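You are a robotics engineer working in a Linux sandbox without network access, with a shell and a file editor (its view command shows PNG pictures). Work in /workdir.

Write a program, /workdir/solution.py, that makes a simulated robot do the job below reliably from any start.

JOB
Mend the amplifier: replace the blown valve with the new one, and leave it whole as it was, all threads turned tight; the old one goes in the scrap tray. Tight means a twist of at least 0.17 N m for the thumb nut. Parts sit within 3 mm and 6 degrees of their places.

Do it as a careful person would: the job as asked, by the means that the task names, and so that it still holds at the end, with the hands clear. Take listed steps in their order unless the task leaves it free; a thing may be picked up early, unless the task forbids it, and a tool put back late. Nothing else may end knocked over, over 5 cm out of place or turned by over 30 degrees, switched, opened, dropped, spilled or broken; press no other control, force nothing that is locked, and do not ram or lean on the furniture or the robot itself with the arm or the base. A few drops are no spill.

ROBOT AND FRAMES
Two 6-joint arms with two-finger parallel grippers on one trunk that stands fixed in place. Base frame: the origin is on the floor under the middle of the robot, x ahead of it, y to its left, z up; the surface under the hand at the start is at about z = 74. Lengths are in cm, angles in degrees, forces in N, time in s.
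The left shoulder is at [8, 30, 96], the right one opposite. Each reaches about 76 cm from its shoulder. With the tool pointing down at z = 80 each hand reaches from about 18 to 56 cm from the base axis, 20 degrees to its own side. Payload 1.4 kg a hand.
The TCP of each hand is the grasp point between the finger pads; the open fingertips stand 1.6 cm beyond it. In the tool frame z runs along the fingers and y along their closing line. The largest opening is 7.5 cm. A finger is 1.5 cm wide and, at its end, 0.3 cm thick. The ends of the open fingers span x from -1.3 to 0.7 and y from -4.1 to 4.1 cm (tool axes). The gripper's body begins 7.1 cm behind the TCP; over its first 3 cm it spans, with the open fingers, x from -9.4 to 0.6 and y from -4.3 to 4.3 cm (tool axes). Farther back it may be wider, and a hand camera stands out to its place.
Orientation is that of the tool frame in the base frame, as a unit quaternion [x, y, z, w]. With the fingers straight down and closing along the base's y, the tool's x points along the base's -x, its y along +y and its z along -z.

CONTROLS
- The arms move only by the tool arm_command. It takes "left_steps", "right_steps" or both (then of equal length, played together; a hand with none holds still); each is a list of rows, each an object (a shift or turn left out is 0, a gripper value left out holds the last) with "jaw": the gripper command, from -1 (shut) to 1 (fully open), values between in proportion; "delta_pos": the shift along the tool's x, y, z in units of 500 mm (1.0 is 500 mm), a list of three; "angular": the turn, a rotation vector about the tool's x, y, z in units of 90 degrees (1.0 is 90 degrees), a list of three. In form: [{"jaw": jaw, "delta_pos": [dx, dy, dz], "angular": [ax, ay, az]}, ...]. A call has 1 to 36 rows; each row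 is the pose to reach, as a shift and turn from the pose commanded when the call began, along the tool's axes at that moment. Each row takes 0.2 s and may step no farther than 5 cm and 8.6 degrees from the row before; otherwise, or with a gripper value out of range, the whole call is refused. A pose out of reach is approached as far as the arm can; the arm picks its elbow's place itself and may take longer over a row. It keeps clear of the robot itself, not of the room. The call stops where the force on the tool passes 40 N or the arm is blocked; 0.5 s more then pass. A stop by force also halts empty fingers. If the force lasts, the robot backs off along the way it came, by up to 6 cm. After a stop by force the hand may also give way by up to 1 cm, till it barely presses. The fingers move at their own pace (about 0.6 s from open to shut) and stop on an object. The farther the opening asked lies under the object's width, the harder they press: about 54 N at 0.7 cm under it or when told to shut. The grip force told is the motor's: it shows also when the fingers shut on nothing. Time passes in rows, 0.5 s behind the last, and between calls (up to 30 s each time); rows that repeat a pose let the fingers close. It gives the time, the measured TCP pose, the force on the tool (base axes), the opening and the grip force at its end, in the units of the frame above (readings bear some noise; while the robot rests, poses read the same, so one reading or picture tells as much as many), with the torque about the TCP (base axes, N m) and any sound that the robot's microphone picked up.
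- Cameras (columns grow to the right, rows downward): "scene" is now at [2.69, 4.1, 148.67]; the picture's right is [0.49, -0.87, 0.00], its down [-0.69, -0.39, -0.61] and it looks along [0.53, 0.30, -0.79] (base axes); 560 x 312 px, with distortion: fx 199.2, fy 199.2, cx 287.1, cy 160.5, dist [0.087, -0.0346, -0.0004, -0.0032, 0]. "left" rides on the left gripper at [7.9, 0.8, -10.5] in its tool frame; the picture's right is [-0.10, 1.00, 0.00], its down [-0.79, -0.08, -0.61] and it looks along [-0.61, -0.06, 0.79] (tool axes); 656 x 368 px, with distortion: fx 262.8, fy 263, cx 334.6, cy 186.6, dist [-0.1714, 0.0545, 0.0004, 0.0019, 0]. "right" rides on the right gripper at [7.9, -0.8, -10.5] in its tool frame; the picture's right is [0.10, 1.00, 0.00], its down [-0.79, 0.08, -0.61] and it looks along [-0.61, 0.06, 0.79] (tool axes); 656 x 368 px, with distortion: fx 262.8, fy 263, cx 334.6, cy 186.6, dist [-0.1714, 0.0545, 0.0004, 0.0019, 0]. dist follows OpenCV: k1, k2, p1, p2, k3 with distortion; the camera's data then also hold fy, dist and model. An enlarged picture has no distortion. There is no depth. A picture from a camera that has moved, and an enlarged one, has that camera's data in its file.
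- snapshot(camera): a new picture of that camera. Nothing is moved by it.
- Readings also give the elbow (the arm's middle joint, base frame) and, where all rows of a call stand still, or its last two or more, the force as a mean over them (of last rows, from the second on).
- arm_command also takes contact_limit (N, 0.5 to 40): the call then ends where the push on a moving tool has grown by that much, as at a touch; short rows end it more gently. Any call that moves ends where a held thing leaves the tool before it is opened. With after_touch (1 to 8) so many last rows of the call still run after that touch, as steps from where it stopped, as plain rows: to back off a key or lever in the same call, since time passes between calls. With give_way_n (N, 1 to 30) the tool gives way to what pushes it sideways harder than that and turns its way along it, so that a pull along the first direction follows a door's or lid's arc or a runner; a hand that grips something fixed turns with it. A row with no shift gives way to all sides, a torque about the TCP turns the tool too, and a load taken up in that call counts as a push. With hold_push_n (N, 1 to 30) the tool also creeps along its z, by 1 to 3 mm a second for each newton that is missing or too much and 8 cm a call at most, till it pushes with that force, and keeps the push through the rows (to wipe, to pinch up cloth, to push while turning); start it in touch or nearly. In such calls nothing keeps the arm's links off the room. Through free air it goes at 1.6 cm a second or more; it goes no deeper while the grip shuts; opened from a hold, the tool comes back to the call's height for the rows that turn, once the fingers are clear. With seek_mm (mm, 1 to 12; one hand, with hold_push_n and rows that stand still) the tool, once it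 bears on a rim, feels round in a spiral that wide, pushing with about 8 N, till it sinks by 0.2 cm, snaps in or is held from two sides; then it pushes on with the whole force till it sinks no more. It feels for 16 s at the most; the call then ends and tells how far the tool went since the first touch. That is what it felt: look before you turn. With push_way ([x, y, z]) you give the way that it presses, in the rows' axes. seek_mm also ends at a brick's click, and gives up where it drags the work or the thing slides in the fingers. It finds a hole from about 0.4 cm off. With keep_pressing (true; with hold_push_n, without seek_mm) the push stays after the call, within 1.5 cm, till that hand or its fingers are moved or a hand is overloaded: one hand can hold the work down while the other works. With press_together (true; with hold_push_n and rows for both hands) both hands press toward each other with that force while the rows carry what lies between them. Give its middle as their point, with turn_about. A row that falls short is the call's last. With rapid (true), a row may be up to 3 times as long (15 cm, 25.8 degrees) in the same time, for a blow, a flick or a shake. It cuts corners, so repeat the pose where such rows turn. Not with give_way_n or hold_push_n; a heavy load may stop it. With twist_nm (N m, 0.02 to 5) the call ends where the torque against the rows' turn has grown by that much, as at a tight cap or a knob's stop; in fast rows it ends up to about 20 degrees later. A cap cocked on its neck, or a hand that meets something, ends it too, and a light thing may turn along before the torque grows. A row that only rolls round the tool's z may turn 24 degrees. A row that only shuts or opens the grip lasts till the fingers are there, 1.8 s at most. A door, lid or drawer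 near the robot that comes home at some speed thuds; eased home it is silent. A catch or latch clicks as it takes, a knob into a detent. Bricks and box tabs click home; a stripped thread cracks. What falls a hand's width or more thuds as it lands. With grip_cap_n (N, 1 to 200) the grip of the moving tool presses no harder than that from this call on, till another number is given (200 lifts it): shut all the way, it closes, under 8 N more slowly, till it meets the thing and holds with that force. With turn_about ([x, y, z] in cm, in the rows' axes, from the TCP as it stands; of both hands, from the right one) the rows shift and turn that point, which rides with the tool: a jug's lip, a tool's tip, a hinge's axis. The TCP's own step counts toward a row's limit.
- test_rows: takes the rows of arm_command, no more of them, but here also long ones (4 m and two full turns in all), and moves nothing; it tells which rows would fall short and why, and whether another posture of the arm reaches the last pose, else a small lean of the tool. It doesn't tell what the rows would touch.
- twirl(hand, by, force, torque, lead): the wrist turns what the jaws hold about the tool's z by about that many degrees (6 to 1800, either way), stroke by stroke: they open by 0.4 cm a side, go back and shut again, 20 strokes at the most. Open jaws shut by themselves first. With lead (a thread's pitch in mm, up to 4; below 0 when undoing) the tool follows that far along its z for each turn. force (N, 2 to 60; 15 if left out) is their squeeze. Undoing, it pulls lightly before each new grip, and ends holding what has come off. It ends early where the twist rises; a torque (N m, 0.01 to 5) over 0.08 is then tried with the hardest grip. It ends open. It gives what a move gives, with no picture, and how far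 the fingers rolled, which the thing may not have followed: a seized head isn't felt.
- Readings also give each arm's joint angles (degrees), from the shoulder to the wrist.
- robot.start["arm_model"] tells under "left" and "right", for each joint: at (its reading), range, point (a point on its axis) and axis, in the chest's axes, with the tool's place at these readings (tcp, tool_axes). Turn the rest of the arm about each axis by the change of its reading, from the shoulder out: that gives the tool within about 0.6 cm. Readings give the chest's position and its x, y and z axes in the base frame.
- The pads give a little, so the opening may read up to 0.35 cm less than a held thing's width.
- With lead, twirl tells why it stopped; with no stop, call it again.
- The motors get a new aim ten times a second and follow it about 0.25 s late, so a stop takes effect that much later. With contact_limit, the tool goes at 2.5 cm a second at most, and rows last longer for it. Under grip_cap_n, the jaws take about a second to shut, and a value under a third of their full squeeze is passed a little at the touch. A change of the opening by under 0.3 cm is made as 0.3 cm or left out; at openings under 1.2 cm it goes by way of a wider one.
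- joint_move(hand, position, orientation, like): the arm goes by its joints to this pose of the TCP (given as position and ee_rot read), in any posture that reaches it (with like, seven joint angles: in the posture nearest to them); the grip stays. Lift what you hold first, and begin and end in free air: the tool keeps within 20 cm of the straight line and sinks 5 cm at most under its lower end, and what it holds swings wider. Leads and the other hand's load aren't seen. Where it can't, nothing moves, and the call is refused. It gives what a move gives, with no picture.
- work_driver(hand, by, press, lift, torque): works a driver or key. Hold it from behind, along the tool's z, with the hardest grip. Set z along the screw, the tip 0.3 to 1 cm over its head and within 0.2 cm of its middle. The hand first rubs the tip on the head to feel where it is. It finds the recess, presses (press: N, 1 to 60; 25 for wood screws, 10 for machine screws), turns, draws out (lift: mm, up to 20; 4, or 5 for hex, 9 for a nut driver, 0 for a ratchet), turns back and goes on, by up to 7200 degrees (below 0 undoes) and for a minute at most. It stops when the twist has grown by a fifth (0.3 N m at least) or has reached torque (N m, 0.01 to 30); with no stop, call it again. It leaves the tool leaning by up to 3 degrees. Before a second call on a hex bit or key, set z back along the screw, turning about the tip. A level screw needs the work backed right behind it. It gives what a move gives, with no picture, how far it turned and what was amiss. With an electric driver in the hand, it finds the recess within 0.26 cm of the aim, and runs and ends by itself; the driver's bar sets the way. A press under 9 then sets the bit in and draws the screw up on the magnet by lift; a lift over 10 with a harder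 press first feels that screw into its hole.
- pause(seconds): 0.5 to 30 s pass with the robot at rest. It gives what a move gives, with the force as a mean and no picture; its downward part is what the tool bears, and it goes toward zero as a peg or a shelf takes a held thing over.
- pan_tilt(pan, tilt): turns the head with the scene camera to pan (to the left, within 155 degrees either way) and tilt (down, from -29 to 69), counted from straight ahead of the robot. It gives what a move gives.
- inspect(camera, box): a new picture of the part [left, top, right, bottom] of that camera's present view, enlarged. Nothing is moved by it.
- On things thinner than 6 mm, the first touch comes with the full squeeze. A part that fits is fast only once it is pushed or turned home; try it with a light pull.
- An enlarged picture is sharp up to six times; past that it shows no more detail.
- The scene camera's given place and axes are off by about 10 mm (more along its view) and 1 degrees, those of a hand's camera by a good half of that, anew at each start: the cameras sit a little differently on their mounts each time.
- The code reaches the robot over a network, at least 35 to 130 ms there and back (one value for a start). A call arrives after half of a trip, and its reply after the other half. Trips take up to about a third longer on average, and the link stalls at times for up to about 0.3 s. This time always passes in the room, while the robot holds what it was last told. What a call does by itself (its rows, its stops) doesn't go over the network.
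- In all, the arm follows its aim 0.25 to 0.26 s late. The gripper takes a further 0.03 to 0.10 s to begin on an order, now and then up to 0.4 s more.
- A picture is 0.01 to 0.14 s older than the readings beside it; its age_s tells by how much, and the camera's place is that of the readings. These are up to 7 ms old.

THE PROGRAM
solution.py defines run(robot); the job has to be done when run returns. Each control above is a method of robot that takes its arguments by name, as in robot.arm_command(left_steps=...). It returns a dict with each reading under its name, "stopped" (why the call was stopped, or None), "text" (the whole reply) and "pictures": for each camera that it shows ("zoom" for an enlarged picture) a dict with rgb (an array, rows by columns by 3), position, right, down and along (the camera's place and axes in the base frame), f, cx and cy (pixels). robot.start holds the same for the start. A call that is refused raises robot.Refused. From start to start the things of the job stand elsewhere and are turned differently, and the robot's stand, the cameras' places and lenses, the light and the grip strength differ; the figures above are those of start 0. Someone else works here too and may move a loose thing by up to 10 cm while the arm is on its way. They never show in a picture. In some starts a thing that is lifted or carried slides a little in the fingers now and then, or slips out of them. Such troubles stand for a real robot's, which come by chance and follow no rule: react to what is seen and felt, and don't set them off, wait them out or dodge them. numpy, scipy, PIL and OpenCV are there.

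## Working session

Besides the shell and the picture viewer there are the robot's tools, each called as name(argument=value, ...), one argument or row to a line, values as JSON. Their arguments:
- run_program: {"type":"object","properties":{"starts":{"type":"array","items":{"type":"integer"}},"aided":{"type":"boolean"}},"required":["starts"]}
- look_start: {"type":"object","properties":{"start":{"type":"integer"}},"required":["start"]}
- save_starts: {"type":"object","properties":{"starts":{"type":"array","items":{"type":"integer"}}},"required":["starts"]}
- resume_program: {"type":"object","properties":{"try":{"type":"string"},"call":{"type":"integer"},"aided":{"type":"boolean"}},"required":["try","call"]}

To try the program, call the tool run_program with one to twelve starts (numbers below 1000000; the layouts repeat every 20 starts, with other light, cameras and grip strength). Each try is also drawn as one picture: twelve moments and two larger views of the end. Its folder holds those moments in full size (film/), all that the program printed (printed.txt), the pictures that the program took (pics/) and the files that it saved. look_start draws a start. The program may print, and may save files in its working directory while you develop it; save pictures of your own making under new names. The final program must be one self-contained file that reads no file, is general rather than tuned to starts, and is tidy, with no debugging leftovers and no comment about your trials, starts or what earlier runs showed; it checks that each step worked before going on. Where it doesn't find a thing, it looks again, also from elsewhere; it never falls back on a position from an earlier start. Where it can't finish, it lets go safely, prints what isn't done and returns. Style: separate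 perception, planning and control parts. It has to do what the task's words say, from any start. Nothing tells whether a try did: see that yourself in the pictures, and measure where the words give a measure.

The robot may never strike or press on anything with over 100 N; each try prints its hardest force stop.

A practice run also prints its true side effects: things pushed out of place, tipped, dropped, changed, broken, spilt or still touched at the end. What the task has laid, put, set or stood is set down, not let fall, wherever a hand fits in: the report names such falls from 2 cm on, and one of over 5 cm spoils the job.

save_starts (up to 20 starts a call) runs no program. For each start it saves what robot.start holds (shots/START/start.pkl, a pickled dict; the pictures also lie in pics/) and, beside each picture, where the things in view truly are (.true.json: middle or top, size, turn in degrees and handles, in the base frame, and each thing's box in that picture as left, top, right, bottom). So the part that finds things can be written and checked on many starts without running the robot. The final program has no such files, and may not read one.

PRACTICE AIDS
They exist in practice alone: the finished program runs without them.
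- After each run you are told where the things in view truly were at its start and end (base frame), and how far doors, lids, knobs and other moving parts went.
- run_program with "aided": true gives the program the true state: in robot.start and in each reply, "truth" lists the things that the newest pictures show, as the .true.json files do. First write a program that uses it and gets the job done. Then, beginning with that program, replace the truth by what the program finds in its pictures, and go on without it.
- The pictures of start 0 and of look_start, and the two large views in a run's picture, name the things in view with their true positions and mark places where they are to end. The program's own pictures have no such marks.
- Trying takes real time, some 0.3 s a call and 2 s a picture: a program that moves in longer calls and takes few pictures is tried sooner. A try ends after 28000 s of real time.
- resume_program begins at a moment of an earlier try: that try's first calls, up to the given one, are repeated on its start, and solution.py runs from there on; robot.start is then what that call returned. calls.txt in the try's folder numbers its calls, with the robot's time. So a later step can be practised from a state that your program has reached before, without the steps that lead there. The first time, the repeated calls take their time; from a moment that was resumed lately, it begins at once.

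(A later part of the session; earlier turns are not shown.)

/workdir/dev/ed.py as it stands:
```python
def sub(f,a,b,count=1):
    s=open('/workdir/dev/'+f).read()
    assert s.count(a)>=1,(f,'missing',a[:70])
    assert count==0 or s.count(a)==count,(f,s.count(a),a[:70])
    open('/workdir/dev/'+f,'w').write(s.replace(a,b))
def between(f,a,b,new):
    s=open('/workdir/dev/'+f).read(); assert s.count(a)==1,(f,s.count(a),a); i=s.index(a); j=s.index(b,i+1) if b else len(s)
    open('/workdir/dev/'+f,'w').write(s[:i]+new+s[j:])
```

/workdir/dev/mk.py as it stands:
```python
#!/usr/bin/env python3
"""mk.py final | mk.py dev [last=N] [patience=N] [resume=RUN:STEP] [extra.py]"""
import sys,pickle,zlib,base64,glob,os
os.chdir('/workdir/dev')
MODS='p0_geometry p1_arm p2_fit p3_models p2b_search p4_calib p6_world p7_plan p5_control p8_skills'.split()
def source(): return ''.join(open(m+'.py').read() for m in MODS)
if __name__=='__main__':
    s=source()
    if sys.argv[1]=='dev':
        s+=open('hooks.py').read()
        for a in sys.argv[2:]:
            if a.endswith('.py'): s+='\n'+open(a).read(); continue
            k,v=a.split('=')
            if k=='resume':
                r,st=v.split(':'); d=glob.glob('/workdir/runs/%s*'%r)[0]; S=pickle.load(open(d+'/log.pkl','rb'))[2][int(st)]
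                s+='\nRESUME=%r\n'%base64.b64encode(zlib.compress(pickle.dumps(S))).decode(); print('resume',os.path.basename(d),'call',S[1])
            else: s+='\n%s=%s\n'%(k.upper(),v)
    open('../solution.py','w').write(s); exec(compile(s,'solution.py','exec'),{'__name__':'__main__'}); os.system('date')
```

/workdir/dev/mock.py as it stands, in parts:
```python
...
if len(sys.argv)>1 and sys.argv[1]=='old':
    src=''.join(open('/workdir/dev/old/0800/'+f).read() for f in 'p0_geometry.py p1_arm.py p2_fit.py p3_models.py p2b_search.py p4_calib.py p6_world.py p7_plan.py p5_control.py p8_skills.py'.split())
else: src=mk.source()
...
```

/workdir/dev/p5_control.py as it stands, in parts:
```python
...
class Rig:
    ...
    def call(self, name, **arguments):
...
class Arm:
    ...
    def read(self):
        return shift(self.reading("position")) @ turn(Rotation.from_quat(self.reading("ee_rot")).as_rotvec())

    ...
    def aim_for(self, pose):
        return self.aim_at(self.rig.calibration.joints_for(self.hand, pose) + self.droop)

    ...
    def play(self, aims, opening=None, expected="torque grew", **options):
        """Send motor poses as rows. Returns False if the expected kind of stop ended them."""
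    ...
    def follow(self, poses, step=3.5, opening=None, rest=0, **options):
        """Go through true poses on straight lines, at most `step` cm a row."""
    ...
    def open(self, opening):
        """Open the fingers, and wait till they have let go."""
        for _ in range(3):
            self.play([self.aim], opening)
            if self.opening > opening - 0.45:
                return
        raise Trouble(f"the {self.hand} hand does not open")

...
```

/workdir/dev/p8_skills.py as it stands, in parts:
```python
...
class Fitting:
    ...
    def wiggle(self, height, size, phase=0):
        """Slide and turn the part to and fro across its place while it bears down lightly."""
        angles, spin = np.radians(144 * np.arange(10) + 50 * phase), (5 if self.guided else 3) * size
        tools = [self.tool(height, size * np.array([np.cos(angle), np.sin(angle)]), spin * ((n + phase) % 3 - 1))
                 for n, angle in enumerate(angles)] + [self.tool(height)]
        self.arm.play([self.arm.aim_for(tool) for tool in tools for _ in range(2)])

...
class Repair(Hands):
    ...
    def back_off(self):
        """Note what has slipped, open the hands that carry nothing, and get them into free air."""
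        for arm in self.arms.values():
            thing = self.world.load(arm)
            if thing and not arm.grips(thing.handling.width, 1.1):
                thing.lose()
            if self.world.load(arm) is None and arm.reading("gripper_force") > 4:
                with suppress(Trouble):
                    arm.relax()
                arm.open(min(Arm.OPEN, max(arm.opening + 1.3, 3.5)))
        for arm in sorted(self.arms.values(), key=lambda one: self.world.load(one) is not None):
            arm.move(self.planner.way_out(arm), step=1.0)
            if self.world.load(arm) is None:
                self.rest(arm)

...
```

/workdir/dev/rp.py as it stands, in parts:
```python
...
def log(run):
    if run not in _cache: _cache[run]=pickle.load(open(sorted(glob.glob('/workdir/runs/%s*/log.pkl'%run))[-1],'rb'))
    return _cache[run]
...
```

```bash
cd /workdir/dev; cat p2b_search.py
```

```text
# =============================================================================
# Perception: finding things on the table by their colours
# =============================================================================

def table_grid(centre, half, cell, height=TABLE):
    steps = np.arange(-round(half / cell), round(half / cell) + 1) * cell
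    return np.stack(np.broadcast_arrays(centre[0] + steps[:, None], centre[1] + steps, height), -1)


def shade_and_tint(rgb, table_colour):
    """Brightness and hue of colours, measured against the table's."""
    ratio = np.asarray(rgb, float) / table_colour
    mean = ratio.mean(-1, keepdims=True)
    return np.log(mean[..., 0] + 0.1), (ratio - mean) / (mean + 0.15)


def likeness(shade, tint, name):
    own_shade, own_tint = shade_and_tint(COLOURS[name], COLOURS["table"])
    strength = np.linalg.norm(own_tint)
    spread_shade, spread_tint = 0.2 + 0.25 * strength + 0.06 * abs(own_shade), 0.09 + 0.22 * strength
    square = ((shade - own_shade) / spread_shade) ** 2 + ((tint - own_tint) ** 2).sum(-1) / spread_tint ** 2
    return np.exp(-0.5 * square)


def commonest_grey(rgb):
    rgb = rgb[(np.abs(warmth(rgb)) < 0.3) & (rgb.mean(1) > 45)]
    if len(rgb) < 20:
        return np.array(COLOURS["table"], float)
    some = rgb[::len(rgb) // 600 + 1]
    shade, tint = shade_and_tint(some, np.median(rgb, axis=0))
    traits = np.column_stack([shade / 0.12, tint / 0.025])
    near = cdist(traits, traits) < 1
    return some[near[near.sum(1).argmax()]].mean(0)


def search(view, table, solids, attitudes, centre, radius, others=(), count=3):
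    """The likeliest (score, pose) pairs for a body that rests on a table within `radius` of `centre`."""
    corners = apply(attitudes, corners_of(solids))
    extent, height = np.linalg.norm(corners[..., :2], axis=-1).max(), corners[..., 2].max() / 2
    cell = extent / 13
    half = extent + 1.2 * height + 3 * cell
    places = table_grid(centre, radius, cell)
    pattern = view.project(table_grid(centre, half, cell, TABLE + height))[0]
    ground = table_grid(centre, cell * (len(places) // 2 + len(pattern) // 2), cell, TABLE + height)
    pixels, depth = view.project(ground)
    hidden = view.cast(pixels.reshape(-1, 2), others)[0].reshape(depth.shape) < depth + 2 * height
    known = view.contains(pixels) & (depth > 2) & ~hidden
    blur = round(max(0.5, 0.35 * cell * view.f / max(np.median(depth), 2)), 1)
    shade, tint = shade_and_tint(view.colours(pixels, blur), table.colour_in(view))
    bare = likeness(shade, tint, "table")
    evidence = {solid.colour: known * (likeness(shade, tint, solid.colour) - 0.5 * bare)
                for solid in solids if solid.weight}
    evidence["table"] = known * (bare - 0.5)
    scores = []
    for attitude in attitudes:
        names = view.cast(pattern.reshape(-1, 2), [(shift(*centre[:2], TABLE) @ attitude, solids)])[1]
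        names = names.reshape(pattern.shape[:2])
        masks = {name: names == name for name in evidence}
        masks["table"] = ndimage.binary_dilation(names != "table", iterations=3) & masks["table"]
        weights = {name: np.sqrt(mask.sum()) for name, mask in masks.items()}
        scores.append(sum(cv2.matchTemplate(evidence[name].astype(np.float32), mask.astype(np.float32), cv2.TM_CCORR)
                          / max(weights[name], 1) for name, mask in masks.items()) / sum(weights.values()))
    scores, found = np.where(table.lookup(table.beyond, places, False), -1, scores), []
    for _ in range(count):
        best, row, column = np.unravel_index(scores.argmax(), scores.shape)
        found.append((scores[best, row, column], shift(places[row, column]) @ attitudes[best]))
        alike = np.einsum("nij,ij->n", attitudes[:, :3, :3], attitudes[best, :3, :3]) > 2
        scores[alike[:, None, None] & (np.linalg.norm(places - places[row, column], axis=-1) < extent / 2)] = -1
    return found


def scan(view, table, solids, attitudes, others, count):
    """Like `search`, over all of the work area that the view shows."""
    pitch = 0.4 * max(view.pose[2, 3] - TABLE, 28)
    centres = table_grid((47, 0), 70, pitch).reshape(-1, 3) + [pitch / 2, pitch / 2, 0]
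    pixels, depth = view.project(centres)
    centres = centres[view.contains(pixels, -30) & (depth > 2) & (np.abs(centres[:, :2] - (50, 0)) < (45, 68)).all(1)]
    rough = [hit for centre in centres
             for hit in search(view, table, solids, attitudes, centre, 0.55 * pitch, others, 2)]
    found = []
    for _, guess in sorted(rough, key=lambda hit: -hit[0])[:2 * count]:
        score, pose = search(view, table, solids, attitudes, guess[:3, 3], 4, others, 1)[0]
        if all((np.array(gap(pose, other)) > (2.5, 40)).any() for _, other in found):
            found.append((score, pose))
    return sorted(found, key=lambda hit: -hit[0])[:count]


class TableMap:
    """Where the table is bare, and how high unknown things on it can be."""

    CELL, HIGHEST = 0.5, 30

    def __init__(self):
        self.points = table_grid((50, 0), 80, self.CELL)[70:270]
        self.bare = np.zeros(self.points.shape[:2], bool)
        self.beyond = np.zeros(self.bare.shape, bool)
        self.explained = np.zeros(self.bare.shape, bool)
        self.inland = np.zeros(self.bare.shape)
        self.tops = np.zeros(self.bare.shape)
        self.bound = np.full(self.bare.shape, float(self.HIGHEST))
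        self.distances = np.full((*self.bare.shape, self.HIGHEST + 6), 99.0)

    def lookup(self, values, points, outside):
        """The values of the cells under base-frame points."""
        index = np.rint((points[..., :2] - self.points[0, 0, :2]) / self.CELL).astype(int)
        inside = ((index >= 0) & (index < self.bare.shape)).all(-1)
        index = np.where(inside[..., None], index, 0)
        if values.ndim == 3:
            layer = np.clip(np.rint(points[..., 2] - TABLE), 0, values.shape[2] - 1).astype(int)
            return np.where(inside, values[index[..., 0], index[..., 1], layer], outside)
        return np.where(inside, values[index[..., 0], index[..., 1]], outside)

    def colour_in(self, view):
        """The colour that a view shows the table in."""
        if view.table_colour is None:
            points = self.points[self.bare] if self.bare.any() else table_grid((50, 0), 26, 1)
            pixels, depth = view.project(points.reshape(-1, 3)[:30000])
            view.table_colour = commonest_grey(view.colours(pixels[None], 1.5)[0][view.contains(pixels) & (depth > 2)])
        return view.table_colour

    def update(self, view, table_colour, things, hands):
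        """Take in a view that shows the (pose, solids) pairs of known things and of the hands."""
        pixels, depth = view.project(self.points)
        seen = view.contains(pixels, 2) & (depth > 2) & (np.linalg.norm(self.points - view.pose[:3, 3], axis=-1) < 130)
        known, own = np.zeros_like(seen), np.zeros_like(seen)
        known[seen] = view.cast(pixels[seen], things)[0] < np.inf
        own[seen] = view.cast(pixels[seen], hands)[0] < np.inf
        blur = round(max(0.7, 0.45 * self.CELL * view.f / np.median(depth[seen])), 1)
        shade, tint = shade_and_tint(view.colours(pixels, blur), table_colour)
        traits = np.dstack([shade, 3 * tint])
        rough = np.linalg.norm(ndimage.morphological_gradient(traits, (3, 3, 1)), axis=-1)
        plain = seen & ~known & ~own & (rough < 0.085) & (np.linalg.norm(tint, axis=-1) < 0.07)
        patches, count = ndimage.label(ndimage.binary_opening(plain, np.ones((3, 3))))
        halo, bare = ndimage.binary_dilation(known, iterations=8), np.zeros_like(seen)
        for patch in (patches == label for label in np.unique(patches[halo | self.bare]) if label):
            if patch.sum() > 60 and np.linalg.norm(np.median(tint[patch], axis=0)) < 0.03:
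                bare |= patch
        bare = ndimage.binary_dilation(bare, np.ones((3, 3)))
        explained = bare | ndimage.binary_dilation(known, iterations=5) | ndimage.binary_dilation(own, iterations=6)
        standing = ndimage.binary_opening(seen & ~explained, np.ones((3, 3)))
        self.bare |= bare
        self.explained |= explained
        eye = view.pose[:3, 3]
        for height in np.arange(0, min(self.HIGHEST, 0.7 * (eye[2] - TABLE))):
            behind = eye + (self.points + height * UP - eye) * (eye[2] - TABLE) / (eye[2] - TABLE - height)
            self.bound[self.lookup(bare, behind, False) & (self.bound > height)] = height
            standing &= ~self.lookup(explained, behind, False)
            self.tops[standing & (self.tops <= height)] = height + 1
        extent = np.zeros(self.bare.shape, np.uint8)
        if self.bare.any():
            cv2.fillConvexPoly(extent, cv2.convexHull(np.argwhere(self.bare)[:, ::-1].astype(np.int32)), 1)
        self.beyond = seen & (extent == 0) & self.bare.any()
        self.inland = ndimage.distance_transform_edt(extent, self.CELL)
        self.heights = np.minimum(self.bound, self.tops) * (self.inland > 2)
        empty = self.heights[..., None] <= np.arange(self.distances.shape[2])
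        if not empty.all():
            self.distances = ndimage.distance_transform_edt(empty, (self.CELL, self.CELL, 1))

    def free(self):
        """For each cell, how far the table is bare around it."""
        return ndimage.distance_transform_edt(self.bare, self.CELL)

    def distance(self, points):
        """How far base-frame points are from unknown things."""
        return self.lookup(self.distances, points, 99.0)
```

```bash
cd /workdir/dev; cat > t.py <<'E'
exec(open('/workdir/dev/rp.py').read())
L,V,S=log('038_start122')
for n in list(range(228,235))+list(range(529,534)):
    name,k,r=L[n-1]
    print(n,name,len(k.get('left_steps',[])),k.get('left_steps',[{}])[0].get('jaw'), r.get('left_width'), r.get('left_gripper_force'), r.get('stopped'), r.get('heard'))
E
OMP_NUM_THREADS=1 python3 t.py; cat p7_plan.py | sed -n 1,36p
```

```text
228 arm_command 3 None 4.0 27.7 None None
229 arm_command 3 None 1.71 0.1 stopped in row 3 (left hand): the held thing left the tool; the commanded pose is now the measured one None
230 arm_command 1 None 0.0 8.1 stopped in row 1 (left hand): the held thing left the tool; the commanded pose is now the measured one None
231 arm_command 1 None 0.0 7.8 None None
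232 arm_command 1 -0.06666666666666665 3.51 0.0 None None
233 arm_command 1 None 3.51 0.0 None None
234 arm_command 12 None 3.51 0.1 None None
529 arm_command 2 None 2.32 29.7 None None
530 arm_command 18 None 0.0 39.0 stopped in row 4 (left hand): the held thing left the tool; the commanded pose is now the measured one None
531 arm_command 1 None 0.0 38.9 None None
532 arm_command 1 -0.06666666666666665 3.51 0.1 None None
533 arm_command 1 None 3.51 0.1 None None


# =============================================================================
# Planning: grasps
# =============================================================================

def pinch_at(height, heading, tilt):
    """Tool poses that pinch a thing's z axis at a height."""
    return tool_pose(np.multiply.outer(height, UP), heading, tilt) @ shift(-PINCH)


def fingertips_at(height, heading, tilt):
    """Tool poses that pinch a thing's z axis with the fingertips reaching down to a height."""
    tools = pinch_at(0.0, heading, tilt)
    tips = apply(tools, [(0.72, 0, 1.37), (-0.48, 0, 1.55)])
    return raised(tools, height - tips[..., 2].min(-1))


def backed_off(tool, distance):
    """The tool drawn back as steeply as it can be without its fingers sweeping sideways."""
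    closing = tool[..., :3, 1]
    return shift(distance * unit(UP - closing[..., 2:] * closing)) @ tool


def valve_grasps():
    rings = ((5.5, np.arange(15, 106, 15)), (4.1, np.arange(45, 106, 15)), (2.1, np.arange(30, 166, 15)))
    return np.concatenate([pinch_at(height, 0, np.r_[tilts, -tilts]) for height, tilts in rings])


def all_round(heights, headings, steepest, spins):
    """Pinches of a thing's z axis at every tilt, deep and shallow, in rows of those alike but for a spin."""
    grasps = pinch_at(*combinations(heights, headings, np.arange(-steepest, steepest + 1, 5)))
    return turn_z(np.arange(0, 360, 360 / spins)) @ np.concatenate([grasps, grasps @ shift(0, 0, -0.3)])[:, None]


@dataclass
```

```bash
cd /workdir/dev; cat > t.py <<'E'
exec(open('ed.py').read())
sub('p8_skills.py','self.arm.play([self.arm.aim_for(tool) for tool in tools for _ in range(2)])','self.arm.follow([tool for tool in tools for _ in range(2)])')
sub('p8_skills.py','''get them into free air."""
        for arm''','''get them into free air."""
        self.rig.call("pause", seconds=1.0)
        for arm''')
E
python3 t.py; cat slips.py; cd ../runs; for d in 02* 03* 04*; do if [ -f $d/trace.txt ]; then n=$(grep -c "!! stopped.*left the tool" $d/trace.txt); st=$(grep -c "== step" $d/trace.txt); echo -n "$d:$st:$n "; fi; done
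```

```text
import pickle,glob,sys,numpy as np
from scipy.spatial.transform import Rotation as R
np.set_printoptions(precision=2,suppress=True,linewidth=200)
NAMES=('thumb nut','guard cage','keeper bar','valve shield','blown valve','new valve')
for run in sys.argv[1:]:
  for f in sorted(glob.glob('/workdir/runs/%s*/log.pkl'%run)):
    L=pickle.load(open(f,'rb'))[0]; out=[]; held=0
    for h in ('left','right'):
      last=None
      for i,(n,k,r) in enumerate(L):
        if n!='arm_command' or not r.get('truth'): continue
        p=np.array(r[h+'_position']); Q=R.from_quat(r[h+'_ee_rot']).as_matrix()
        if r[h+'_gripper_force']<8 or r[h+'_width']<1:
            if last and 'left the tool' in str(r['stopped']) and h in r['stopped']: out.append('%d LEFT %s'%(i+1,last[0]))
            last=None; continue
        ts=[t for t in r['truth'] if t['name'] in NAMES and 'centre' in t and np.linalg.norm(p-t['centre'])<8 and abs(r[h+'_width']-{'thumb nut':2.35,'guard cage':4.75,'keeper bar':1.7,'valve shield':4,'blown valve':2.9,'new valve':2.9}[t['name']])<0.35]
        if not ts: continue
        t=min(ts,key=lambda t:np.linalg.norm(p-t['centre'])); rel=Q.T@(t['centre']-p)
        if last and last[0]==t['name']:
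            held+=r['time_s']-last[2]
            if np.linalg.norm(rel-last[1])>0.55: out.append('%d %s %s'%(i+1,t['name'].split()[1],np.round(rel-last[1],1)))
        last=(t['name'],rel,r['time_s'])
    print(f.split('/')[-2],'held %.0f'%held,'; '.join(out)[:330])
020_start14:2:0 020_start2:3:3 020_start6:2:0 020_start7:2:3 021_start14:2:0 021_start3:2:0 021_start6:2:0 021_start7:2:0 022_start14:8:0 022_start3:9:0 022_start6:10:0 022_start7:8:0 023_start10:12:4 023_start3:12:1 023_start6:14:1 023_start7:14:0 024_start10:3:0 024_start2:3:0 024_start4:3:0 024_start8:3:0 025_start12:2:0 025_start2:2:0 025_start4:2:0 025_start8:2:0 026_start25:14:0 026_start31:14:0 026_start38:14:0 026_start40:14:1 027_start14:2:0 027_start2:2:0 027_start4:2:0 027_start8:2:0 031_start42:14:0 031_start44:11:0 031_start48:14:0 031_start54:10:0 032_start43:14:0 032_start44:14:0 032_start49:14:0 032_start54:14:0 033_start41:8:0 033_start50:14:0 033_start52:13:6 033_start53:14:0 033_start55:4:0 033_start56:14:0 033_start57:3:0 033_start59:14:0 034_start60:2:0 034_start62:2:0 034_start64:2:0 034_start66:2:0 034_start70:2:0 034_start72:2:0 034_start73:2:0 034_start78:2:0 035_start83:14:1 035_start85:10:1 035_start87:14:0 035_start91:14:0 035_start92:14:0 035_start95:14:0 035_start97:14:0 035_start99:14:2 036_start100:7:0 036_start102:7:0 036_start104:6:1 036_start106:7:0 036_start108:7:0 036_start110:7:0 036_start113:5:0 036_start116:3:1 037_start41:1:0 038_start120:14:0 038_start121:11:1 038_start122:14:3 038_start123:14:0 038_start124:11:0 038_start125:14:0 038_start126:14:0 038_start127:14:0 038_start128:14:0 038_start129:10:0 039_start126:1:0 040_start130:14:0 040_start131:14:0 040_start132:14:0 040_start133:14:0 040_start134:14:0 040_start135:14:0 040_start136:14:1 040_start137:14:0 040_start138:14:0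 040_start139:14:0 040_start141:14:0 040_start149:14:0 
```

```bash
cd /workdir/runs; for d in 023* 026* 031* 032* 033* 035* 036* 038* 040*; do grep -B12 "!! stopped.*left the tool" $d/trace.txt | grep -E "== step|lift\(|mate\(|set_down\(|hand_over|travel|!! stopped.*left the" | tail -6 | awk -v d=$d '{$2=""; printf "%s %s\n", d, substr($0,1,70)}' | grep -B1 "stopped" | grep -v "^--" | grep -v stopped; done
```

```text
023_start10 714  travel(right, @[ 38.9 -29. 96.3], 3.75) -> None
033_start52 636  lift(left, thumb nut)
033_start52 665  lift(left, thumb nut)
035_start83 289  hand_over(new valve, r30, l0)
035_start85 172  lift(left, guard cage)
035_start99 311  lift(right, new valve)
038_start121 473  lift(left, guard cage)
038_start122 224  lift(left, valve shield)
038_start122 529  mate(left, thumb nut, @[44.5 13.3 90. ], 0.60)
040_start136 562  lift(left, thumb nut)
```

```bash
cd /workdir/dev; sed -n 97,420p p7_plan.py
```

```text
def other_hand(hand):
    return HANDS[1 - HANDS.index(hand)]


def strain(margin):
    """The cost of working near the joints' limits."""
    return np.where(margin > 3, 0.012 * np.maximum(25 - margin, 0) ** 2, np.inf)


def crowding(room):
    """The cost of working near other things."""
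    return np.where(room > 0.2, 8 * np.maximum(1.2 - room, 0) ** 2, np.inf)


def brink(table, points):
    """The cost of leaving a thing that can roll near the table's edge."""
    return 0.08 * np.maximum(12 - table.lookup(table.inland, points, 0), 0) ** 2


def clearing(world, thing):
    """The rise that takes a thing clear of the amplifier."""
    if world.fitted(thing):
        return thing.handling.lift
    rises = np.arange(HOVER, 15, 0.5)
    centres = apply(inverse(world.chassis.pose) @ raised(thing.pose, rises), thing.balls[:, :3])
    room = np.min([solid.distance(centres) for solid in world.shape(world.chassis)], axis=0) - thing.balls[:, 3]
    return rises[np.argmax(room.min(1) > 0.3)]


def hand_balls(opening):
    return np.vstack([finger_balls(opening), LINK_BALLS[6]])


def keep_off(radii):
    """How far the centres of balls keep from things. Fingertips may come nearer than the rest."""
    return radii - 0.35 * (radii < 0.45)


def sunk(tools, rows):
    """How much too near the table balls come that ride with the tool."""
    return TABLE + 0.2 - (tools[..., 2, :3] @ rows[:, :3].T + tools[..., 2, 3:] - keep_off(rows[:, 3])).min(-1)


# =============================================================================
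# Planning: room and routes
# =============================================================================

class Space:
    """What one arm has to keep clear of."""

    def __init__(self, world, hand, without=(), extra=()):
        self.hand, self.table, self.calibration = hand, world.table, world.calibration
        self.bodies = [(np.eye(4), TRUNK), *extra] + [
            (thing.pose, thing.bulk) for thing in world.present()
            if thing not in without and thing.carrier is not world.arms[hand]]

    def distance(self, points):
        """How far points are from things other than the table."""
        flat = points.reshape(-1, 3)
        distance = self.table.distance(flat) + 0.3
        for pose, solids in self.bodies:
            local, corners = apply(inverse(pose), flat), corners_of(solids)
            near = np.flatnonzero(((local > corners.min(0) - 11) & (local < corners.max(0) + 11)).all(1))
            for solid in solids if len(near) else ():
                distance[near] = np.minimum(distance[near], solid.distance(local[near]))
        return distance.reshape(points.shape[:-1])

    def room_at(self, joints, opening, load=np.zeros((0, 4))):
        """The arm's least clearance in each posture."""
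        centres, radii = arm_balls(self.hand, joints, opening, load)
        distance = np.minimum(self.distance(centres), centres[..., 2] - TABLE)
        return (distance - keep_off(radii)).min(-1)

    def room(self, tools, opening, load=np.zeros((0, 4))):
        return self.room_at(solve_arm(self.hand, tools)[0], opening, load)

    def room_to_work(self, tools, opening, lift):
        """The least room on the way to each tool pose and away from it."""
        passed = [backed_off(tools, back) for back in (0, 1.5, HOVER)] + [raised(tools, lift)]
        return np.min([self.room(poses, opening) for poses in passed], axis=0)

    def margin(self, tools, lift):
        passed = (tools, raised(tools, lift), backed_off(tools, min(lift, HOVER)))
        return np.min([self.calibration.margin(self.hand, poses) for poses in passed], axis=0)

    def vias(self, ends):
        """Poses to go by: above and behind both ends, and high in front of the shoulder."""
        base = arm_base(self.hand)
        outward = (ends[:, :3, 3] - base) * [1, 1, 0]
        near = [shift(rise * UP - pull * unit(outward)) @ ends
                for pull, rise in zip(*combinations((0, 7, 15), (0, 5, 11, 19))) if pull or rise]
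        bearings, reach, rise, tilt = combinations(np.linspace(*bearing(outward), 3), (30, 42), (8, 18), (25, 60))
        high = shift(base) @ turn_z(bearings) @ tool_pose(np.column_stack([reach, 0 * reach, rise]), 0, tilt)
        vias = np.concatenate([*near, ends @ shift(0, 0, -7), high])
        return vias[self.calibration.margin(self.hand, vias) > 2]

    def route(self, start, goal, opening, load, wanted):
        """Tool poses from start to goal, closer together where there is less room, or None."""
        ends = np.array([start, goal])
        joints = solve_arm(self.hand, np.concatenate([ends, self.vias(ends)]))[0]
        weighted = joints * (0.7, 0.7, 0.6, 0.4, 0.3, 0.2)
        end_room, legs = self.room_at(joints[:2], opening, load), {}

        def leg(a, b):
            count = int(np.linalg.norm(weighted[a] - weighted[b])) + 2
            postures = np.linspace(joints[a], joints[b], count)
            tools, room = arm_frames(self.hand, postures)[-1], self.room_at(postures, opening, load)
            needed = (end_room - 0.25 + 0.12 * cdist(tools[:, :3, 3], ends[:, :3, 3])).min(1)
            return (tools, room) if (room >= np.minimum(wanted, needed)).all() else None

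        lengths = cdist(weighted, weighted) + 4
        for _ in range(400):
            previous = dijkstra(lengths, indices=0, return_predecessors=True)[1]
            if previous[1] < 0:
                break
            nodes = [1]
            while nodes[0]:
                nodes.insert(0, previous[nodes[0]])
            for pair in zip(nodes, nodes[1:]):
                legs[pair] = legs.get(pair) or leg(*pair)
                if legs[pair] is None:
                    lengths[pair] = lengths[pair[::-1]] = np.inf
                    break
            else:
                return [tool for pair in zip(nodes, nodes[1:]) for tool in paced(*legs[pair])]
        return None


def paced(tools, room):
    """Every so many of a path's poses, so that each makes one row."""
    chosen, last = [], tools[0]
    for tool, following, space in zip(tools[1:], tools[2:], room[1:]):
        distance, angle = gap(last, following)
        if distance > np.clip(space, 1.5, 4.6) or angle > 7.8:
            chosen.append(tool)
            last = tool
    return chosen + [tools[-1]]


# =============================================================================
# Planning: passing a valve from hand to hand
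# =============================================================================

class HandOvers:
    """Which grasps of a valve can follow each other, and where."""

    SPINS, BACK, COST = np.arange(0, 360, 30), 6.0, 14.0

    def __init__(self, calibration, handling):
        self.calibration, self.handling = calibration, handling
        x, y, z, heading, slope = combinations((33, 41), (-12, 0, 12), (100, 109), self.SPINS, np.arange(15, 180, 30))
        middles = shift(x, y, z) @ turn_z(heading) @ turn_y(slope) @ shift(0, 0, -4)
        self.poses = middles[:, None] @ turn_z(self.SPINS)
        grasps = handling.grasps
        self.strain = {hand: np.array([self.strain_of(hand, self.poses @ grasp) for grasp in grasps]) for hand in HANDS}
        self.crowding = np.full((len(grasps), len(grasps), len(self.SPINS)), np.inf)
        heights = apply(grasps, PINCH)[:, 2]
        for a, b in np.argwhere(heights[:, None] > heights + 1.9):
            self.crowding[a, b] = crowding(self.room_between(grasps[a], turn_z(self.SPINS) @ grasps[b]) - 0.25)
            self.crowding[b, a] = np.roll(self.crowding[a, b, ::-1], 1)

    def strain_of(self, hand, tools):
        margins = [self.calibration.margin(hand, tools @ shift(0, 0, -back)) for back in (0, self.BACK)]
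        return strain(np.minimum(*margins) - 3)

    def room_between(self, first, seconds):
        """The least gap between two hands at the valve, also while either backs away."""
        rows = hand_balls(self.handling.opening - 0.5)
        rooms = []
        for back_a, back_b in ((0, 0), (2.5, 0), (0, 2.5)):
            a = apply(first @ shift(0, 0, -back_a), rows[:, :3])
            b = apply(seconds @ shift(0, 0, -back_b), rows[:, :3])
            gaps = cdist(b.reshape(-1, 3), a).reshape(len(b), len(a), len(a)) - rows[:, 3] - rows[:, 3:]
            rooms.append(gaps.min((1, 2)))
        return np.min(rooms, axis=0)

    def table(self):
        """The cost of passing between each grasp of the left hand and each of the right."""
        costs = np.full(self.crowding.shape, np.inf)
        for a, b, k in np.argwhere(np.isfinite(self.crowding)):
            both = self.strain["left"][a] + np.roll(self.strain["right"][b], -k, axis=1)
            costs[a, b, k] = np.partition(both.ravel(), 8)[8] + self.crowding[a, b, k] + self.COST
        return costs.min(2)

    def choices(self, giver, taker, in_hand):
        """The giver's poses and the taker's turns about the valve, the best first."""
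        costs = self.strain_of(giver.hand, self.poses @ inverse(in_hand))[..., None] + np.stack(
            [np.roll(self.strain[taker.hand][taker.grasp], -k, axis=1) + self.crowding[giver.grasp, taker.grasp, k]
             for k in range(len(self.SPINS))], -1)
        costs += 0.1 * (self.poses[..., 2, 3, None] - 100)
        for index in np.argsort(costs, axis=None)[:min(300, np.isfinite(costs).sum())]:
            middle, spin, k = np.unravel_index(index, costs.shape)
            yield self.poses[middle, spin], turn_z(self.SPINS[k])


# =============================================================================
# Planning: shifting a thing that lies badly
# =============================================================================

@dataclass
class Rescue:
    """A way to take a thing just as it lies. `grasp` holds once the fingers have squared it."""

    cost: float
    hand: str
    grasp: np.ndarray
    tool: np.ndarray
    opening: float


@dataclass
class Rake:
    """Shut fingers laid over a lying valve. It is to roll against the level direction `out`."""

    hand: str
    tool: np.ndarray
    out: np.ndarray


class Rescuer:
    """Finds how to take a thing that no usual grasp suits, and where to leave it handier."""

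    TILTS = np.arange(-35, 76, 5)

    def __init__(self, world, thing, without=()):
        self.world, self.thing, self.handling, self.lift = world, thing, thing.handling, clearing(world, thing)
        self.spaces = {hand: Space(world, hand, [thing, *without]) for hand in HANDS}

    def endings(self, grasps):
        """The thing on the table for each grasp and tilt of the tool, and how far from upright that is."""
        poses = tool_pose((0, 0, 0), 0, self.TILTS) @ inverse(grasps)[:, None]
        poses = raised(poses, TABLE + 0.3 - apply(poses, corners_of(self.thing.solids))[..., 2].min(-1))
        off = np.abs(angle_between(poses[..., :3, 2], UP)[..., None] - self.thing.slopes)
        costs = np.where(off < 16, (off / 6) ** 2 + self.thing.slopes / 2, np.inf).min(-1)
        return poses, np.where(sunk(poses @ grasps[:, None], hand_balls(self.handling.opening)) < 0, costs, np.inf)

    def pinches(self, hand, skew):
        """The best few rescues by a hand whose fingers are turned by `skew` against the thing."""
        grasps, space, opening = self.handling.rescues, self.spaces[hand], self.handling.opening + 0.04 * abs(skew)
        square = self.thing.pose @ grasps
        points = square[..., :3, :3] @ PINCH + square[..., :3, 3]
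        tools = shift(points) @ turn_z(skew) @ shift(-points) @ square
        rises, slants = np.maximum(sunk(tools, hand_balls(opening)) + 0.05, 0), np.abs(tools[..., 2, 1])
        shallow = np.arange(len(grasps)) >= len(grasps) / 2
        costs = (self.endings(grasps[:, 0])[1].min(1) + 2 * shallow)[:, None] + (skew / 7) ** 2
        costs = costs + 12 * slants ** 2 + 15 * rises
        usable = np.isfinite(costs) & (slants < 0.6) & (rises < 0.55)
        square, tools = (raised(poses[usable], rises[usable]) for poses in (square, tools))
        costs = costs[usable] + strain(space.margin(tools, self.lift))
        best = np.argsort(costs)[:min(600, np.isfinite(costs).sum())]
        if not len(best):
            return []
        costs = costs[best] + crowding(space.room_to_work(tools[best], opening, self.lift))
        return [Rescue(costs[i], hand, inverse(self.thing.pose) @ square[best[i]], tools[best[i]], opening)
                for i in np.argsort(costs)[:5] if np.isfinite(costs[i])]

    def rescues(self):
        found = [one for hand in HANDS for skew in (0, -12, 12, -24, 24) for one in self.pinches(hand, skew)]
        return sorted(found, key=lambda one: one.cost)

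    def room_on_table(self, hand, points):
        table = self.world.table
        return np.minimum(table.lookup(table.free(), points, 0), self.spaces[hand].distance(points))

    def place(self, hand, grasp):
        """Poses on bare table, with room around them and within easy reach of a hand."""
        table, thing = self.world.table, self.thing
        points = table.points[::3, ::3].reshape(-1, 3)
        room, away = self.room_on_table(hand, points + 2 * UP), (points - arm_base(hand))[:, :2]
        costs = (0.3 * np.maximum(6 + min(bounding_ball(thing.solids)[1], 6) - room, 0) ** 2 + brink(table, points)
                 + ((np.linalg.norm(away, axis=1) - 43) / 7) ** 2 + 0.15 * np.linalg.norm(points - thing.middle(), axis=1))
        best = np.argsort(np.where(room > 1.5, costs, np.inf))[:min(60, (room > 1.5).sum()):3]
        (poses,), (ending_costs,) = self.endings(grasp[None])
        spot, heading, tilt = combinations(best, np.arange(0, 360, 15), np.flatnonzero(np.isfinite(ending_costs)))
        spot, tilt = spot.astype(int), tilt.astype(int)
        poses = shift(points[spot] - TABLE * UP) @ turn_z(heading) @ poses[tilt]
        room = self.room_on_table(hand, apply(poses, thing.balls[:, :3])).min(1, initial=99) - thing.balls[0, 3]
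        # What is still to be stood up is best left with its top toward the arm.
        facing = (poses[:, :2, 2] * unit(away[spot])).sum(1) * (len(thing.slopes) > 1)
        costs = costs[spot] + ending_costs[tilt] + 6 * facing + crowding(room)
        return Place(poses[np.isfinite(costs)], costs=costs[np.isfinite(costs)])


# =============================================================================
# Planning: the moves of the job
# =============================================================================

class Planner:
    def __init__(self, world):
        self.world, self.calibration = world, world.calibration
        self.spots = {}
        for nut in world.nuts:
            nut.handling = NUT_HANDLING
        world.cage.handling, world.bar.handling, world.shield.handling = CAGE_HANDLINGS[0], BAR_HANDLING, SHIELD_HANDLING
        world.old_valve.handling = world.new_valve.handling = VALVE_HANDLING

    @cached_property
    def hand_overs(self):
        return HandOvers(self.calibration, VALVE_HANDLING)

    @cached_property
    def passing(self):
        """Cheapest costs and predecessors between all holds of a valve, the left hand's first."""
        table = self.hand_overs.table()
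        none = np.full(table.shape, np.inf)
        return dijkstra(np.block([[none, table], [table.T, none]]), return_predecessors=True)

    @staticmethod
    def rest_pose(hand):
        return shift(arm_base(hand)) @ turn_z(55 * SIDE[hand]) @ tool_pose((30, 0, 6), 0, 20)

    def space_and_load(self, arm):
        """What an arm has to keep clear of right now, and balls for what it carries."""
        space = Space(self.world, arm.hand, extra=[self.world.arm_body(self.world.arms[other_hand(arm.hand)])])
        thing = self.world.load(arm)
        if thing is None:
            return space, np.zeros((0, 4))
        return space, np.column_stack([apply(thing.offset, thing.balls[:, :3]), thing.balls[:, 3]])

    def route(self, arm, goal, opening, wanted):
        if self.calibration.margin(arm.hand, goal) < 0.5:
            return None
        space, load = self.space_and_load(arm)
```

```bash
cd /workdir/dev; sed -n 420,700p p7_plan.py
```

```text
        space, load = self.space_and_load(arm)
        routes = (space.route(arm.pose, goal, opening, load, wanted / part) for part in (1, 2, 6))
        return next(filter(None, routes), None)

    def way_out(self, arm):
        """The nearest pose with some room, straight above or behind the hand."""
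        space, load = self.space_and_load(arm)
        rises = np.arange(0, 15.0, 2)
        tools = np.concatenate([raised(arm.pose, rises), arm.pose @ shift(0, 0, -rises[:5])])
        room = space.room(tools, arm.opening, load)
        worth = np.minimum(room, 2.5) - 0.04 * np.r_[rises, 2 * rises[:5]]
        return tools[np.argmax(np.where(self.calibration.margin(arm.hand, tools) > 0.5, worth, -np.inf))]

    def opening(self, hand, thing, tool):
        """How far to open a hand for a grasp: wider than needed where there is room."""
        space, needed = Space(self.world, hand, [thing]), thing.handling.opening
        tools = np.array([backed_off(tool, back) for back in (0, 1.5, 3)])
        return next((needed + more for more in (1.0, 0.5) if space.room(tools, needed + more).min() > 0.8), needed)

    def pressing(self, part):
        """The hold, and the part's pose for it, that suit a firm push best."""
        place, grasps = self.whereabouts(part), part.handling.grasps
        place.lift = HOVER + 1
        costs, poses = np.hstack([self.options(Space(self.world, hand, [part]), part, grasps, place) for hand in HANDS])
        best = costs.argmin()
        if not np.isfinite(costs[best]):
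            return None
        return Hold(HANDS[best // len(grasps)], best % len(grasps)), place.poses[int(poses[best])]

    def viewpoints(self, hand, target, distances, room, count):
        """Tool poses, as unlike each other as may be, whose camera looks down at a point."""
        heading, tilt, distance = combinations(np.arange(0, 360, 15), np.arange(-24, 46, 7), distances)
        attitudes = tool_pose((0, 0, 0), heading, tilt)
        cameras = attitudes @ CAMERA_MOUNT[hand]
        tools = shift(target - cameras[:, :3, 3] - distance[:, None] * cameras[:, :3, 2]) @ attitudes
        costs = strain(self.calibration.margin(hand, tools) - 4) + 0.25 * distance + 6 * cameras[:, 2, 2]
        usable = np.isfinite(costs)
        usable[usable] = Space(self.world, hand).room(tools[usable], 7.5) > room
        tools, costs, chosen = tools[usable], costs[usable], []
        joints, novelty = solve_arm(hand, tools)[0], np.full(len(tools), 90.0)
        for _ in range(min(count, len(tools))):
            chosen.append(np.argmin(costs - 0.08 * novelty))
            novelty = np.minimum(novelty, np.linalg.norm(joints - joints[chosen[-1]], axis=1))
        return tools[chosen]

    def seat(self, part, steepest=41.0):
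        handling = part.handling
        spins = turn_z(np.arange(0, 360, 10) if handling.spins else np.zeros(1))
        return Place(self.world.chassis.pose @ part.seat @ spins, handling.lift, steepest=steepest)

    def socket(self):
        """The new valve's seat, for any hand that can put it in."""
        return self.seat(self.world.new_valve, 76.0)

    def whereabouts(self, thing):
        """The `Hold` that a thing is in, or the place from which it can be taken."""
        if thing.carrier in self.world.arms.values():
            return Hold(thing.carrier.hand, thing.grasp)
        costs = 0.0 if thing.handling.spins else 60.0 * (np.arange(len(thing.spins)) > 0)
        steepest = 41.0 if self.world.fitted(thing) else 180.0
        return Place(thing.pose @ thing.spins, clearing(self.world, thing), costs, steepest)

    def in_tray(self):
        """A valve on the tray's floor, lying or with one end raised a little."""
        x, heading, slope, spin = combinations((-1.5, 0, 1.5), np.arange(0, 360, 20), (62, 76, 90, 104),
                                               np.arange(0, 360, 20))
        poses = shift(x, 0, 0) @ turn_z(heading) @ turn_y(slope) @ shift(0, 0, -4) @ turn_z(spin)
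        corners = apply(poses, corners_of(self.world.old_valve.solids))
        room = ((6.1, 4.6) - np.abs(corners[..., :2])).min((1, 2))
        poses = self.world.tray.pose @ raised(poses, TRAY_FLOOR - corners[..., 2].min(1))
        costs = crowding(room - 0.5) + np.abs(slope - 90) / 6
        return Place(poses[np.isfinite(costs)], costs=costs[np.isfinite(costs)])

    def options(self, space, thing, grasps, place):
        """For each grasp, the cost and the index of the pose that suits it best at a place."""
        tools, opening = place.poses @ grasps[:, None], thing.handling.opening
        tilt, slant = angle_between(tools[..., :3, 2], -UP), np.abs(tools[..., 2, 1])
        costs = place.costs + 12 * slant ** 2 + np.abs(tilt - 12) / (8 if place.steepest < 180 else 30)
        possible = (tilt < place.steepest) & (sunk(tools, LINK_BALLS[6]) < 0)
        costs[possible] += strain(space.margin(tools[possible], place.lift))
        costs[~possible] = np.inf
        totals, random = np.full(costs.shape, np.inf), np.random.default_rng(0)
        for scatter in (1, 4, 16, 64):
            order = np.argsort(costs + random.exponential(scatter, costs.shape), axis=1)
            batch = (order.argsort(axis=1) < max(40, 400 // len(grasps))) & np.isfinite(costs)
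            if batch.any():
                totals[batch] = costs[batch] + crowding(space.room_to_work(tools[batch], opening, place.lift))
                costs[batch] = np.inf
            if np.isfinite(totals).any():
                break
        return totals.min(1), totals.argmin(1)

    def transfer(self, thing, goal, without=(), liked=None):
        """The best way to take a thing from where it is to a place, or None."""
        source = self.whereabouts(thing)
        grasps, held = thing.handling.grasps.copy(), isinstance(source, Hold)
        holds = [Hold(hand, grasp) for hand in HANDS for grasp in range(len(grasps))]
        spaces = [Space(self.world, hand, (thing, *without)) for hand in HANDS]
        if held:
            grasps[source.grasp] = inverse(thing.offset)
            first = np.where([hold == source for hold in holds], 0, np.inf)
        else:
            first, starts = np.hstack([self.options(space, thing, grasps, source) for space in spaces])
            first -= [6 * (hold == liked) for hold in holds]
        last, ends = np.hstack([self.options(space, thing, grasps, goal) for space in spaces])
        between, previous = np.where(np.eye(len(holds)), 0, np.inf), None
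        if thing.handling is VALVE_HANDLING and (first + last).min() > first.min() + last.min() + HandOvers.COST:
            between, previous = self.passing
        totals = first[:, None] + between + last
        a, b = np.unravel_index(totals.argmin(), totals.shape)
        if not np.isfinite(totals[a, b]):
            return None
        chain = [b]
        while chain[0] != a:
            chain.insert(0, previous[a, chain[0]])
        start = thing.pose if held else source.poses[int(starts[a])]
        return Transfer([holds[i] for i in chain], start, goal.poses[int(ends[b])], totals[a, b])

    def rescue(self, thing):
        """A way to take a thing, unless it is in a hand, and the pose to leave it in; or None."""
        rescuer, arm = Rescuer(self.world, thing), thing.carrier
        for rescue in [Rescue(0, arm.hand, inverse(thing.offset), arm.pose, 0)] if arm else rescuer.rescues()[:12]:
            place = rescuer.place(rescue.hand, rescue.grasp)
            if len(place.poses):
                (cost,), (index,) = self.options(rescuer.spaces[rescue.hand], thing, rescue.grasp[None], place)
                if np.isfinite(cost):
                    return rescue, place.poses[index]
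        return None

    def rake(self, valve):
        """How to lay a hand on a valve that lies far off, so as to roll it nearer; or None."""
        hand = min(HANDS, key=lambda one: np.linalg.norm(valve.middle() - arm_base(one)))
        away, across = valve.middle() - arm_base(hand), unit(np.cross(valve.pose[:3, 2], UP))
        space, out = Space(self.world, hand, [valve]), across * np.sign(across @ away)
        ahead = apply(shift(-3 * out) @ valve.pose, valve.balls[:, :3])
        if away @ out < 50 or space.distance(ahead).min() < 1.8 or brink(space.table, ahead).max() > 4:
            return None
        station, beyond, heading, tilt, roll = combinations(
            (2.1, 3.6), np.arange(0.7, 2.7, 0.15), np.arange(-30, 31, 6), np.arange(55, 81, 5), (-90, 90))
        heights = 1.7 - beyond * np.tan(np.radians(82 - tilt)) / 2
        tips = apply(valve.pose, np.outer(station, UP)) + np.outer(beyond, out) + np.outer(heights, UP)
        tools = tool_pose(tips, bearing(out) + heading, tilt) @ turn_z(roll) @ shift(-FINGERTIP)
        room = np.min([space.room(shift(np.outer(-back * beyond, out)) @ tools, 0) for back in (0, 1, 2)], axis=0)
        costs = np.abs(heading) / 20 + np.abs(tilt - 70) / 20 - 4 * beyond + crowding(room - 0.2)
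        costs[space.margin(tools, HOVER) < 1] = np.inf
        return Rake(hand, tools[costs.argmin()], out) if np.isfinite(costs.min()) else None

    def hand_over(self, thing, giver, taker):
        """The valve's pose for the giver, and the same turned for the taker's grasp."""
        grasp, opening = VALVE_HANDLING.grasps[taker.grasp], VALVE_HANDLING.opening
        giver_space, taker_space = (Space(self.world, hold.hand, [thing]) for hold in (giver, taker))
        for pose, spin in self.hand_overs.choices(giver, taker, thing.offset):
            giving, taking = (tool @ shift(0, 0, np.array([0, -HandOvers.BACK]))
                              for tool in (pose @ inverse(thing.offset), pose @ spin @ grasp))
            if min(giver_space.room(giving, opening).min(), taker_space.room(taking, opening).min()) < 3:
                continue
            (a, radii), (b, _) = (arm_balls(hold.hand, solve_arm(hold.hand, tools[0])[0], opening - 0.5)
                                  for hold, tools in ((giver, giving), (taker, taking)))
            if (cdist(a, b) - radii - radii[:, None] - 1.5 * (np.maximum(radii, radii[:, None]) > 3.5)).min() > 0.2:
                return pose, spin
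        return None

    def strokes(self, nut, hold=None):
        """The hold and the widest sweep of turns (low, high) in which a nut can be worked."""
        handling, spins, best = nut.handling, np.arange(0, 720, 5), None
        poses = self.world.chassis.pose @ nut.seat @ turn_z(spins[:72])
        for option in [hold] if hold else [Hold(hand, i) for hand in HANDS for i in range(len(handling.grasps))]:
            space, tools = Space(self.world, option.hand, [nut]), poses @ handling.grasps[option.grasp]
            margin = space.margin(tools, 2.6)
            usable = margin > np.clip(margin.max() / 3, 3.5, 11)
            usable[usable] = space.room(tools[usable], handling.opening) > 0.2
            runs, count = ndimage.label(np.tile(usable, 2))
            for sweep in (spins[runs == label] for label in range(1, count + 1)):
                tools = self.world.chassis.pose @ nut.seat @ turn_z(sweep.mean()) @ handling.grasps[option.grasp]
                worth = min(np.ptp(sweep), 220) - 2 * angle_between(tools[:3, 2], -UP)
                if np.ptp(sweep) >= 50 and space.margin(tools, HOVER) > 3 and (best is None or worth > best[0]):
                    best = worth, option, sweep[0], sweep[-1]
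        return best and best[1:]

    def fetching_arm(self):
        """Balls where an arm will be when it picks up the new valve."""
        world, valve = self.world, self.world.new_valve
        if not valve.known or valve.carrier is not None:
            return None
        parts = [*world.covers, world.old_valve]
        plan = self.transfer(valve, self.socket(), parts)
        ways = [(plan.holds[0].hand, plan.start @ VALVE_HANDLING.grasps[plan.holds[0].grasp])] if plan else [
            (rescue.hand, rescue.tool) for rescue in Rescuer(world, valve, parts).rescues()]
        return next((Balls(*arm_balls(hand, solve_arm(hand, tool)[0], 7.5)) for hand, tool in ways), None)

    def seat_holds(self, part):
        """The costs and holds, one for a hand at most, in which a cover goes on or off its seat."""
        world, grasps = self.world, part.handling.grasps
        outer = world.covers[:world.covers.index(part) + 1]
        costs = {hand: self.options(Space(world, hand, outer), part, grasps, self.seat(part))[0] for hand in HANDS}
        return [(2 * cost.min(), Hold(hand, cost.argmin())) for hand, cost in costs.items() if np.isfinite(cost.min())]

    def holds_for(self, part):
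        """The costs and holds in which a cover may be brought to the table."""
        if not self.world.fitted(part):
            return [] if part.carrier is None or part.grasp is None else [(0, Hold(part.carrier.hand, part.grasp))]
        if part in self.world.nuts:
            strokes = self.strokes(part)
            return [(0, strokes[0])] if strokes else []
        return self.seat_holds(part)

    def choose_cage_handling(self):
        """Take the cage by the ends of its handle if that is easy, or else by its sides."""
        cage, before, costs = self.world.cage, self.world.cage.handling, []
        if cage.carrier in self.world.arms.values():
            return
        for cage.handling in CAGE_HANDLINGS:
            costs.append(min((cost for cost, _ in self.seat_holds(cage)), default=np.inf) - 7 * (cage.handling is before))
        cage.handling = CAGE_HANDLINGS[np.argmin(costs)]
        if cage.handling is not before:
            cage.bias = np.eye(4)

    def spot_for(self, part, hold, poses, taken, fetching_arm):
        """The cost and the best of some poses on the table for a cover in a hold."""
        table, seat = self.world.table, (self.world.chassis.pose @ part.seat)[:3, 3]
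        space, grasp = Space(self.world, hold.hand, [part], taken), part.handling.grasps[hold.grasp]
        footprint = part.balls[part.balls[:, 2] == part.balls[0, 2]]
        room = table.lookup(table.free(), apply(poses, footprint[:, :3]), 0).min(1) - footprint[0, 3]
        poses, room = poses[room > 0.6], room[room > 0.6]
        costs = strain(space.margin(poses @ grasp, HOVER) - 3)
        poses, room, costs = (values[np.isfinite(costs)] for values in (poses, room, costs))
        centres = apply(poses, footprint[:, :3])
        room = np.minimum(room, space.distance(centres).min(1) - footprint[0, 3])
        costs += 0.6 * np.maximum(4.5 - room, 0) ** 2 + 0.15 * np.linalg.norm(poses[:, :3, 3] - seat, axis=1)
        costs += np.abs(solve_arm(hold.hand, poses @ grasp)[0][:, 5]) / 90
        costs += brink(table, poses[:, :3, 3]) * (len(part.slopes) > 1)
        if fetching_arm:
            tops = (centres + UP * np.ptp(part.balls[:, 2])).reshape(-1, 3)
            costs += 5 * np.clip(7 - fetching_arm.distance(tops).reshape(centres.shape[:2]).min(1), 0, 5)
        place = Place(poses[room > 0.6], costs=costs[room > 0.6])
        if not len(place.poses):
            return np.inf, None
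        (cost,), (index,) = self.options(space, part, grasp[None], place)
        return cost, place.poses[index]

    def allot_spots(self):
        """Choose a spot on the bare table for each cover that is not lying there yet."""
        world, table = self.world, self.world.table
        points = table.points[::2, ::2][(table.free() > 2)[::2, ::2]]
        points = points[np.linalg.norm(points - world.chassis.pose[:3, 3], axis=1) < 42]
        lattice = (shift(points)[:, None] @ turn_z(np.arange(0, 360, 15))).reshape(-1, 4, 4)
        fetching_arm, taken, self.spots = self.fetching_arm(), [], {}
        for part in (world.cage, *world.nuts, world.shield, world.bar):
            lowest = np.inf
            for hold_cost, hold in self.holds_for(part):
                cost, pose = self.spot_for(part, hold, lattice, taken, fetching_arm)
                if hold_cost + cost < lowest:
                    lowest, self.spots[part] = hold_cost + cost, pose
            if part in self.spots:
                taken.append((self.spots[part], part.bulk))

    def spot(self, part):
        spins = turn_z(np.arange(0, 360, 15) if part.handling.spins else np.zeros(1))
        return Place(raised(self.spots[part], 0.4) @ spins) if part in self.spots else None


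class HoleSearch:
    """Where a hole may be, given the tries that have missed it. A part skids a little as it lands."""

    def __init__(self, centre, capture):
        offsets = np.column_stack(combinations(*[np.linspace(-4.5, 4.5, 25) * capture] * 2))
        square = (offsets ** 2).sum(1) / capture ** 2
        self.points, self.capture, self.skid = centre + offsets, capture, np.zeros(2)
        self.belief = np.exp(-square / 2.5) + 0.05 * np.exp(-square / 12)

    def reached_from(self, starts, skid):
        distances = np.min([cdist(starts + part * skid, self.points) for part in np.linspace(0, 1, 7)], axis=0)
        return np.exp(-(distances / self.capture) ** 4)

    def best(self):
        return self.points[np.argmax(self.reached_from(self.points, 0.7 * self.skid) @ self.belief)]

    def missed(self, start, end):
        self.belief *= 1 - 0.65 * self.reached_from(start[None], end - start)[0]
        self.skid = (self.skid + end - start) / 2
```

```bash
cd /workdir/dev; ./mk.py dev patience=8
```

```text
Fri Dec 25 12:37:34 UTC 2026
```

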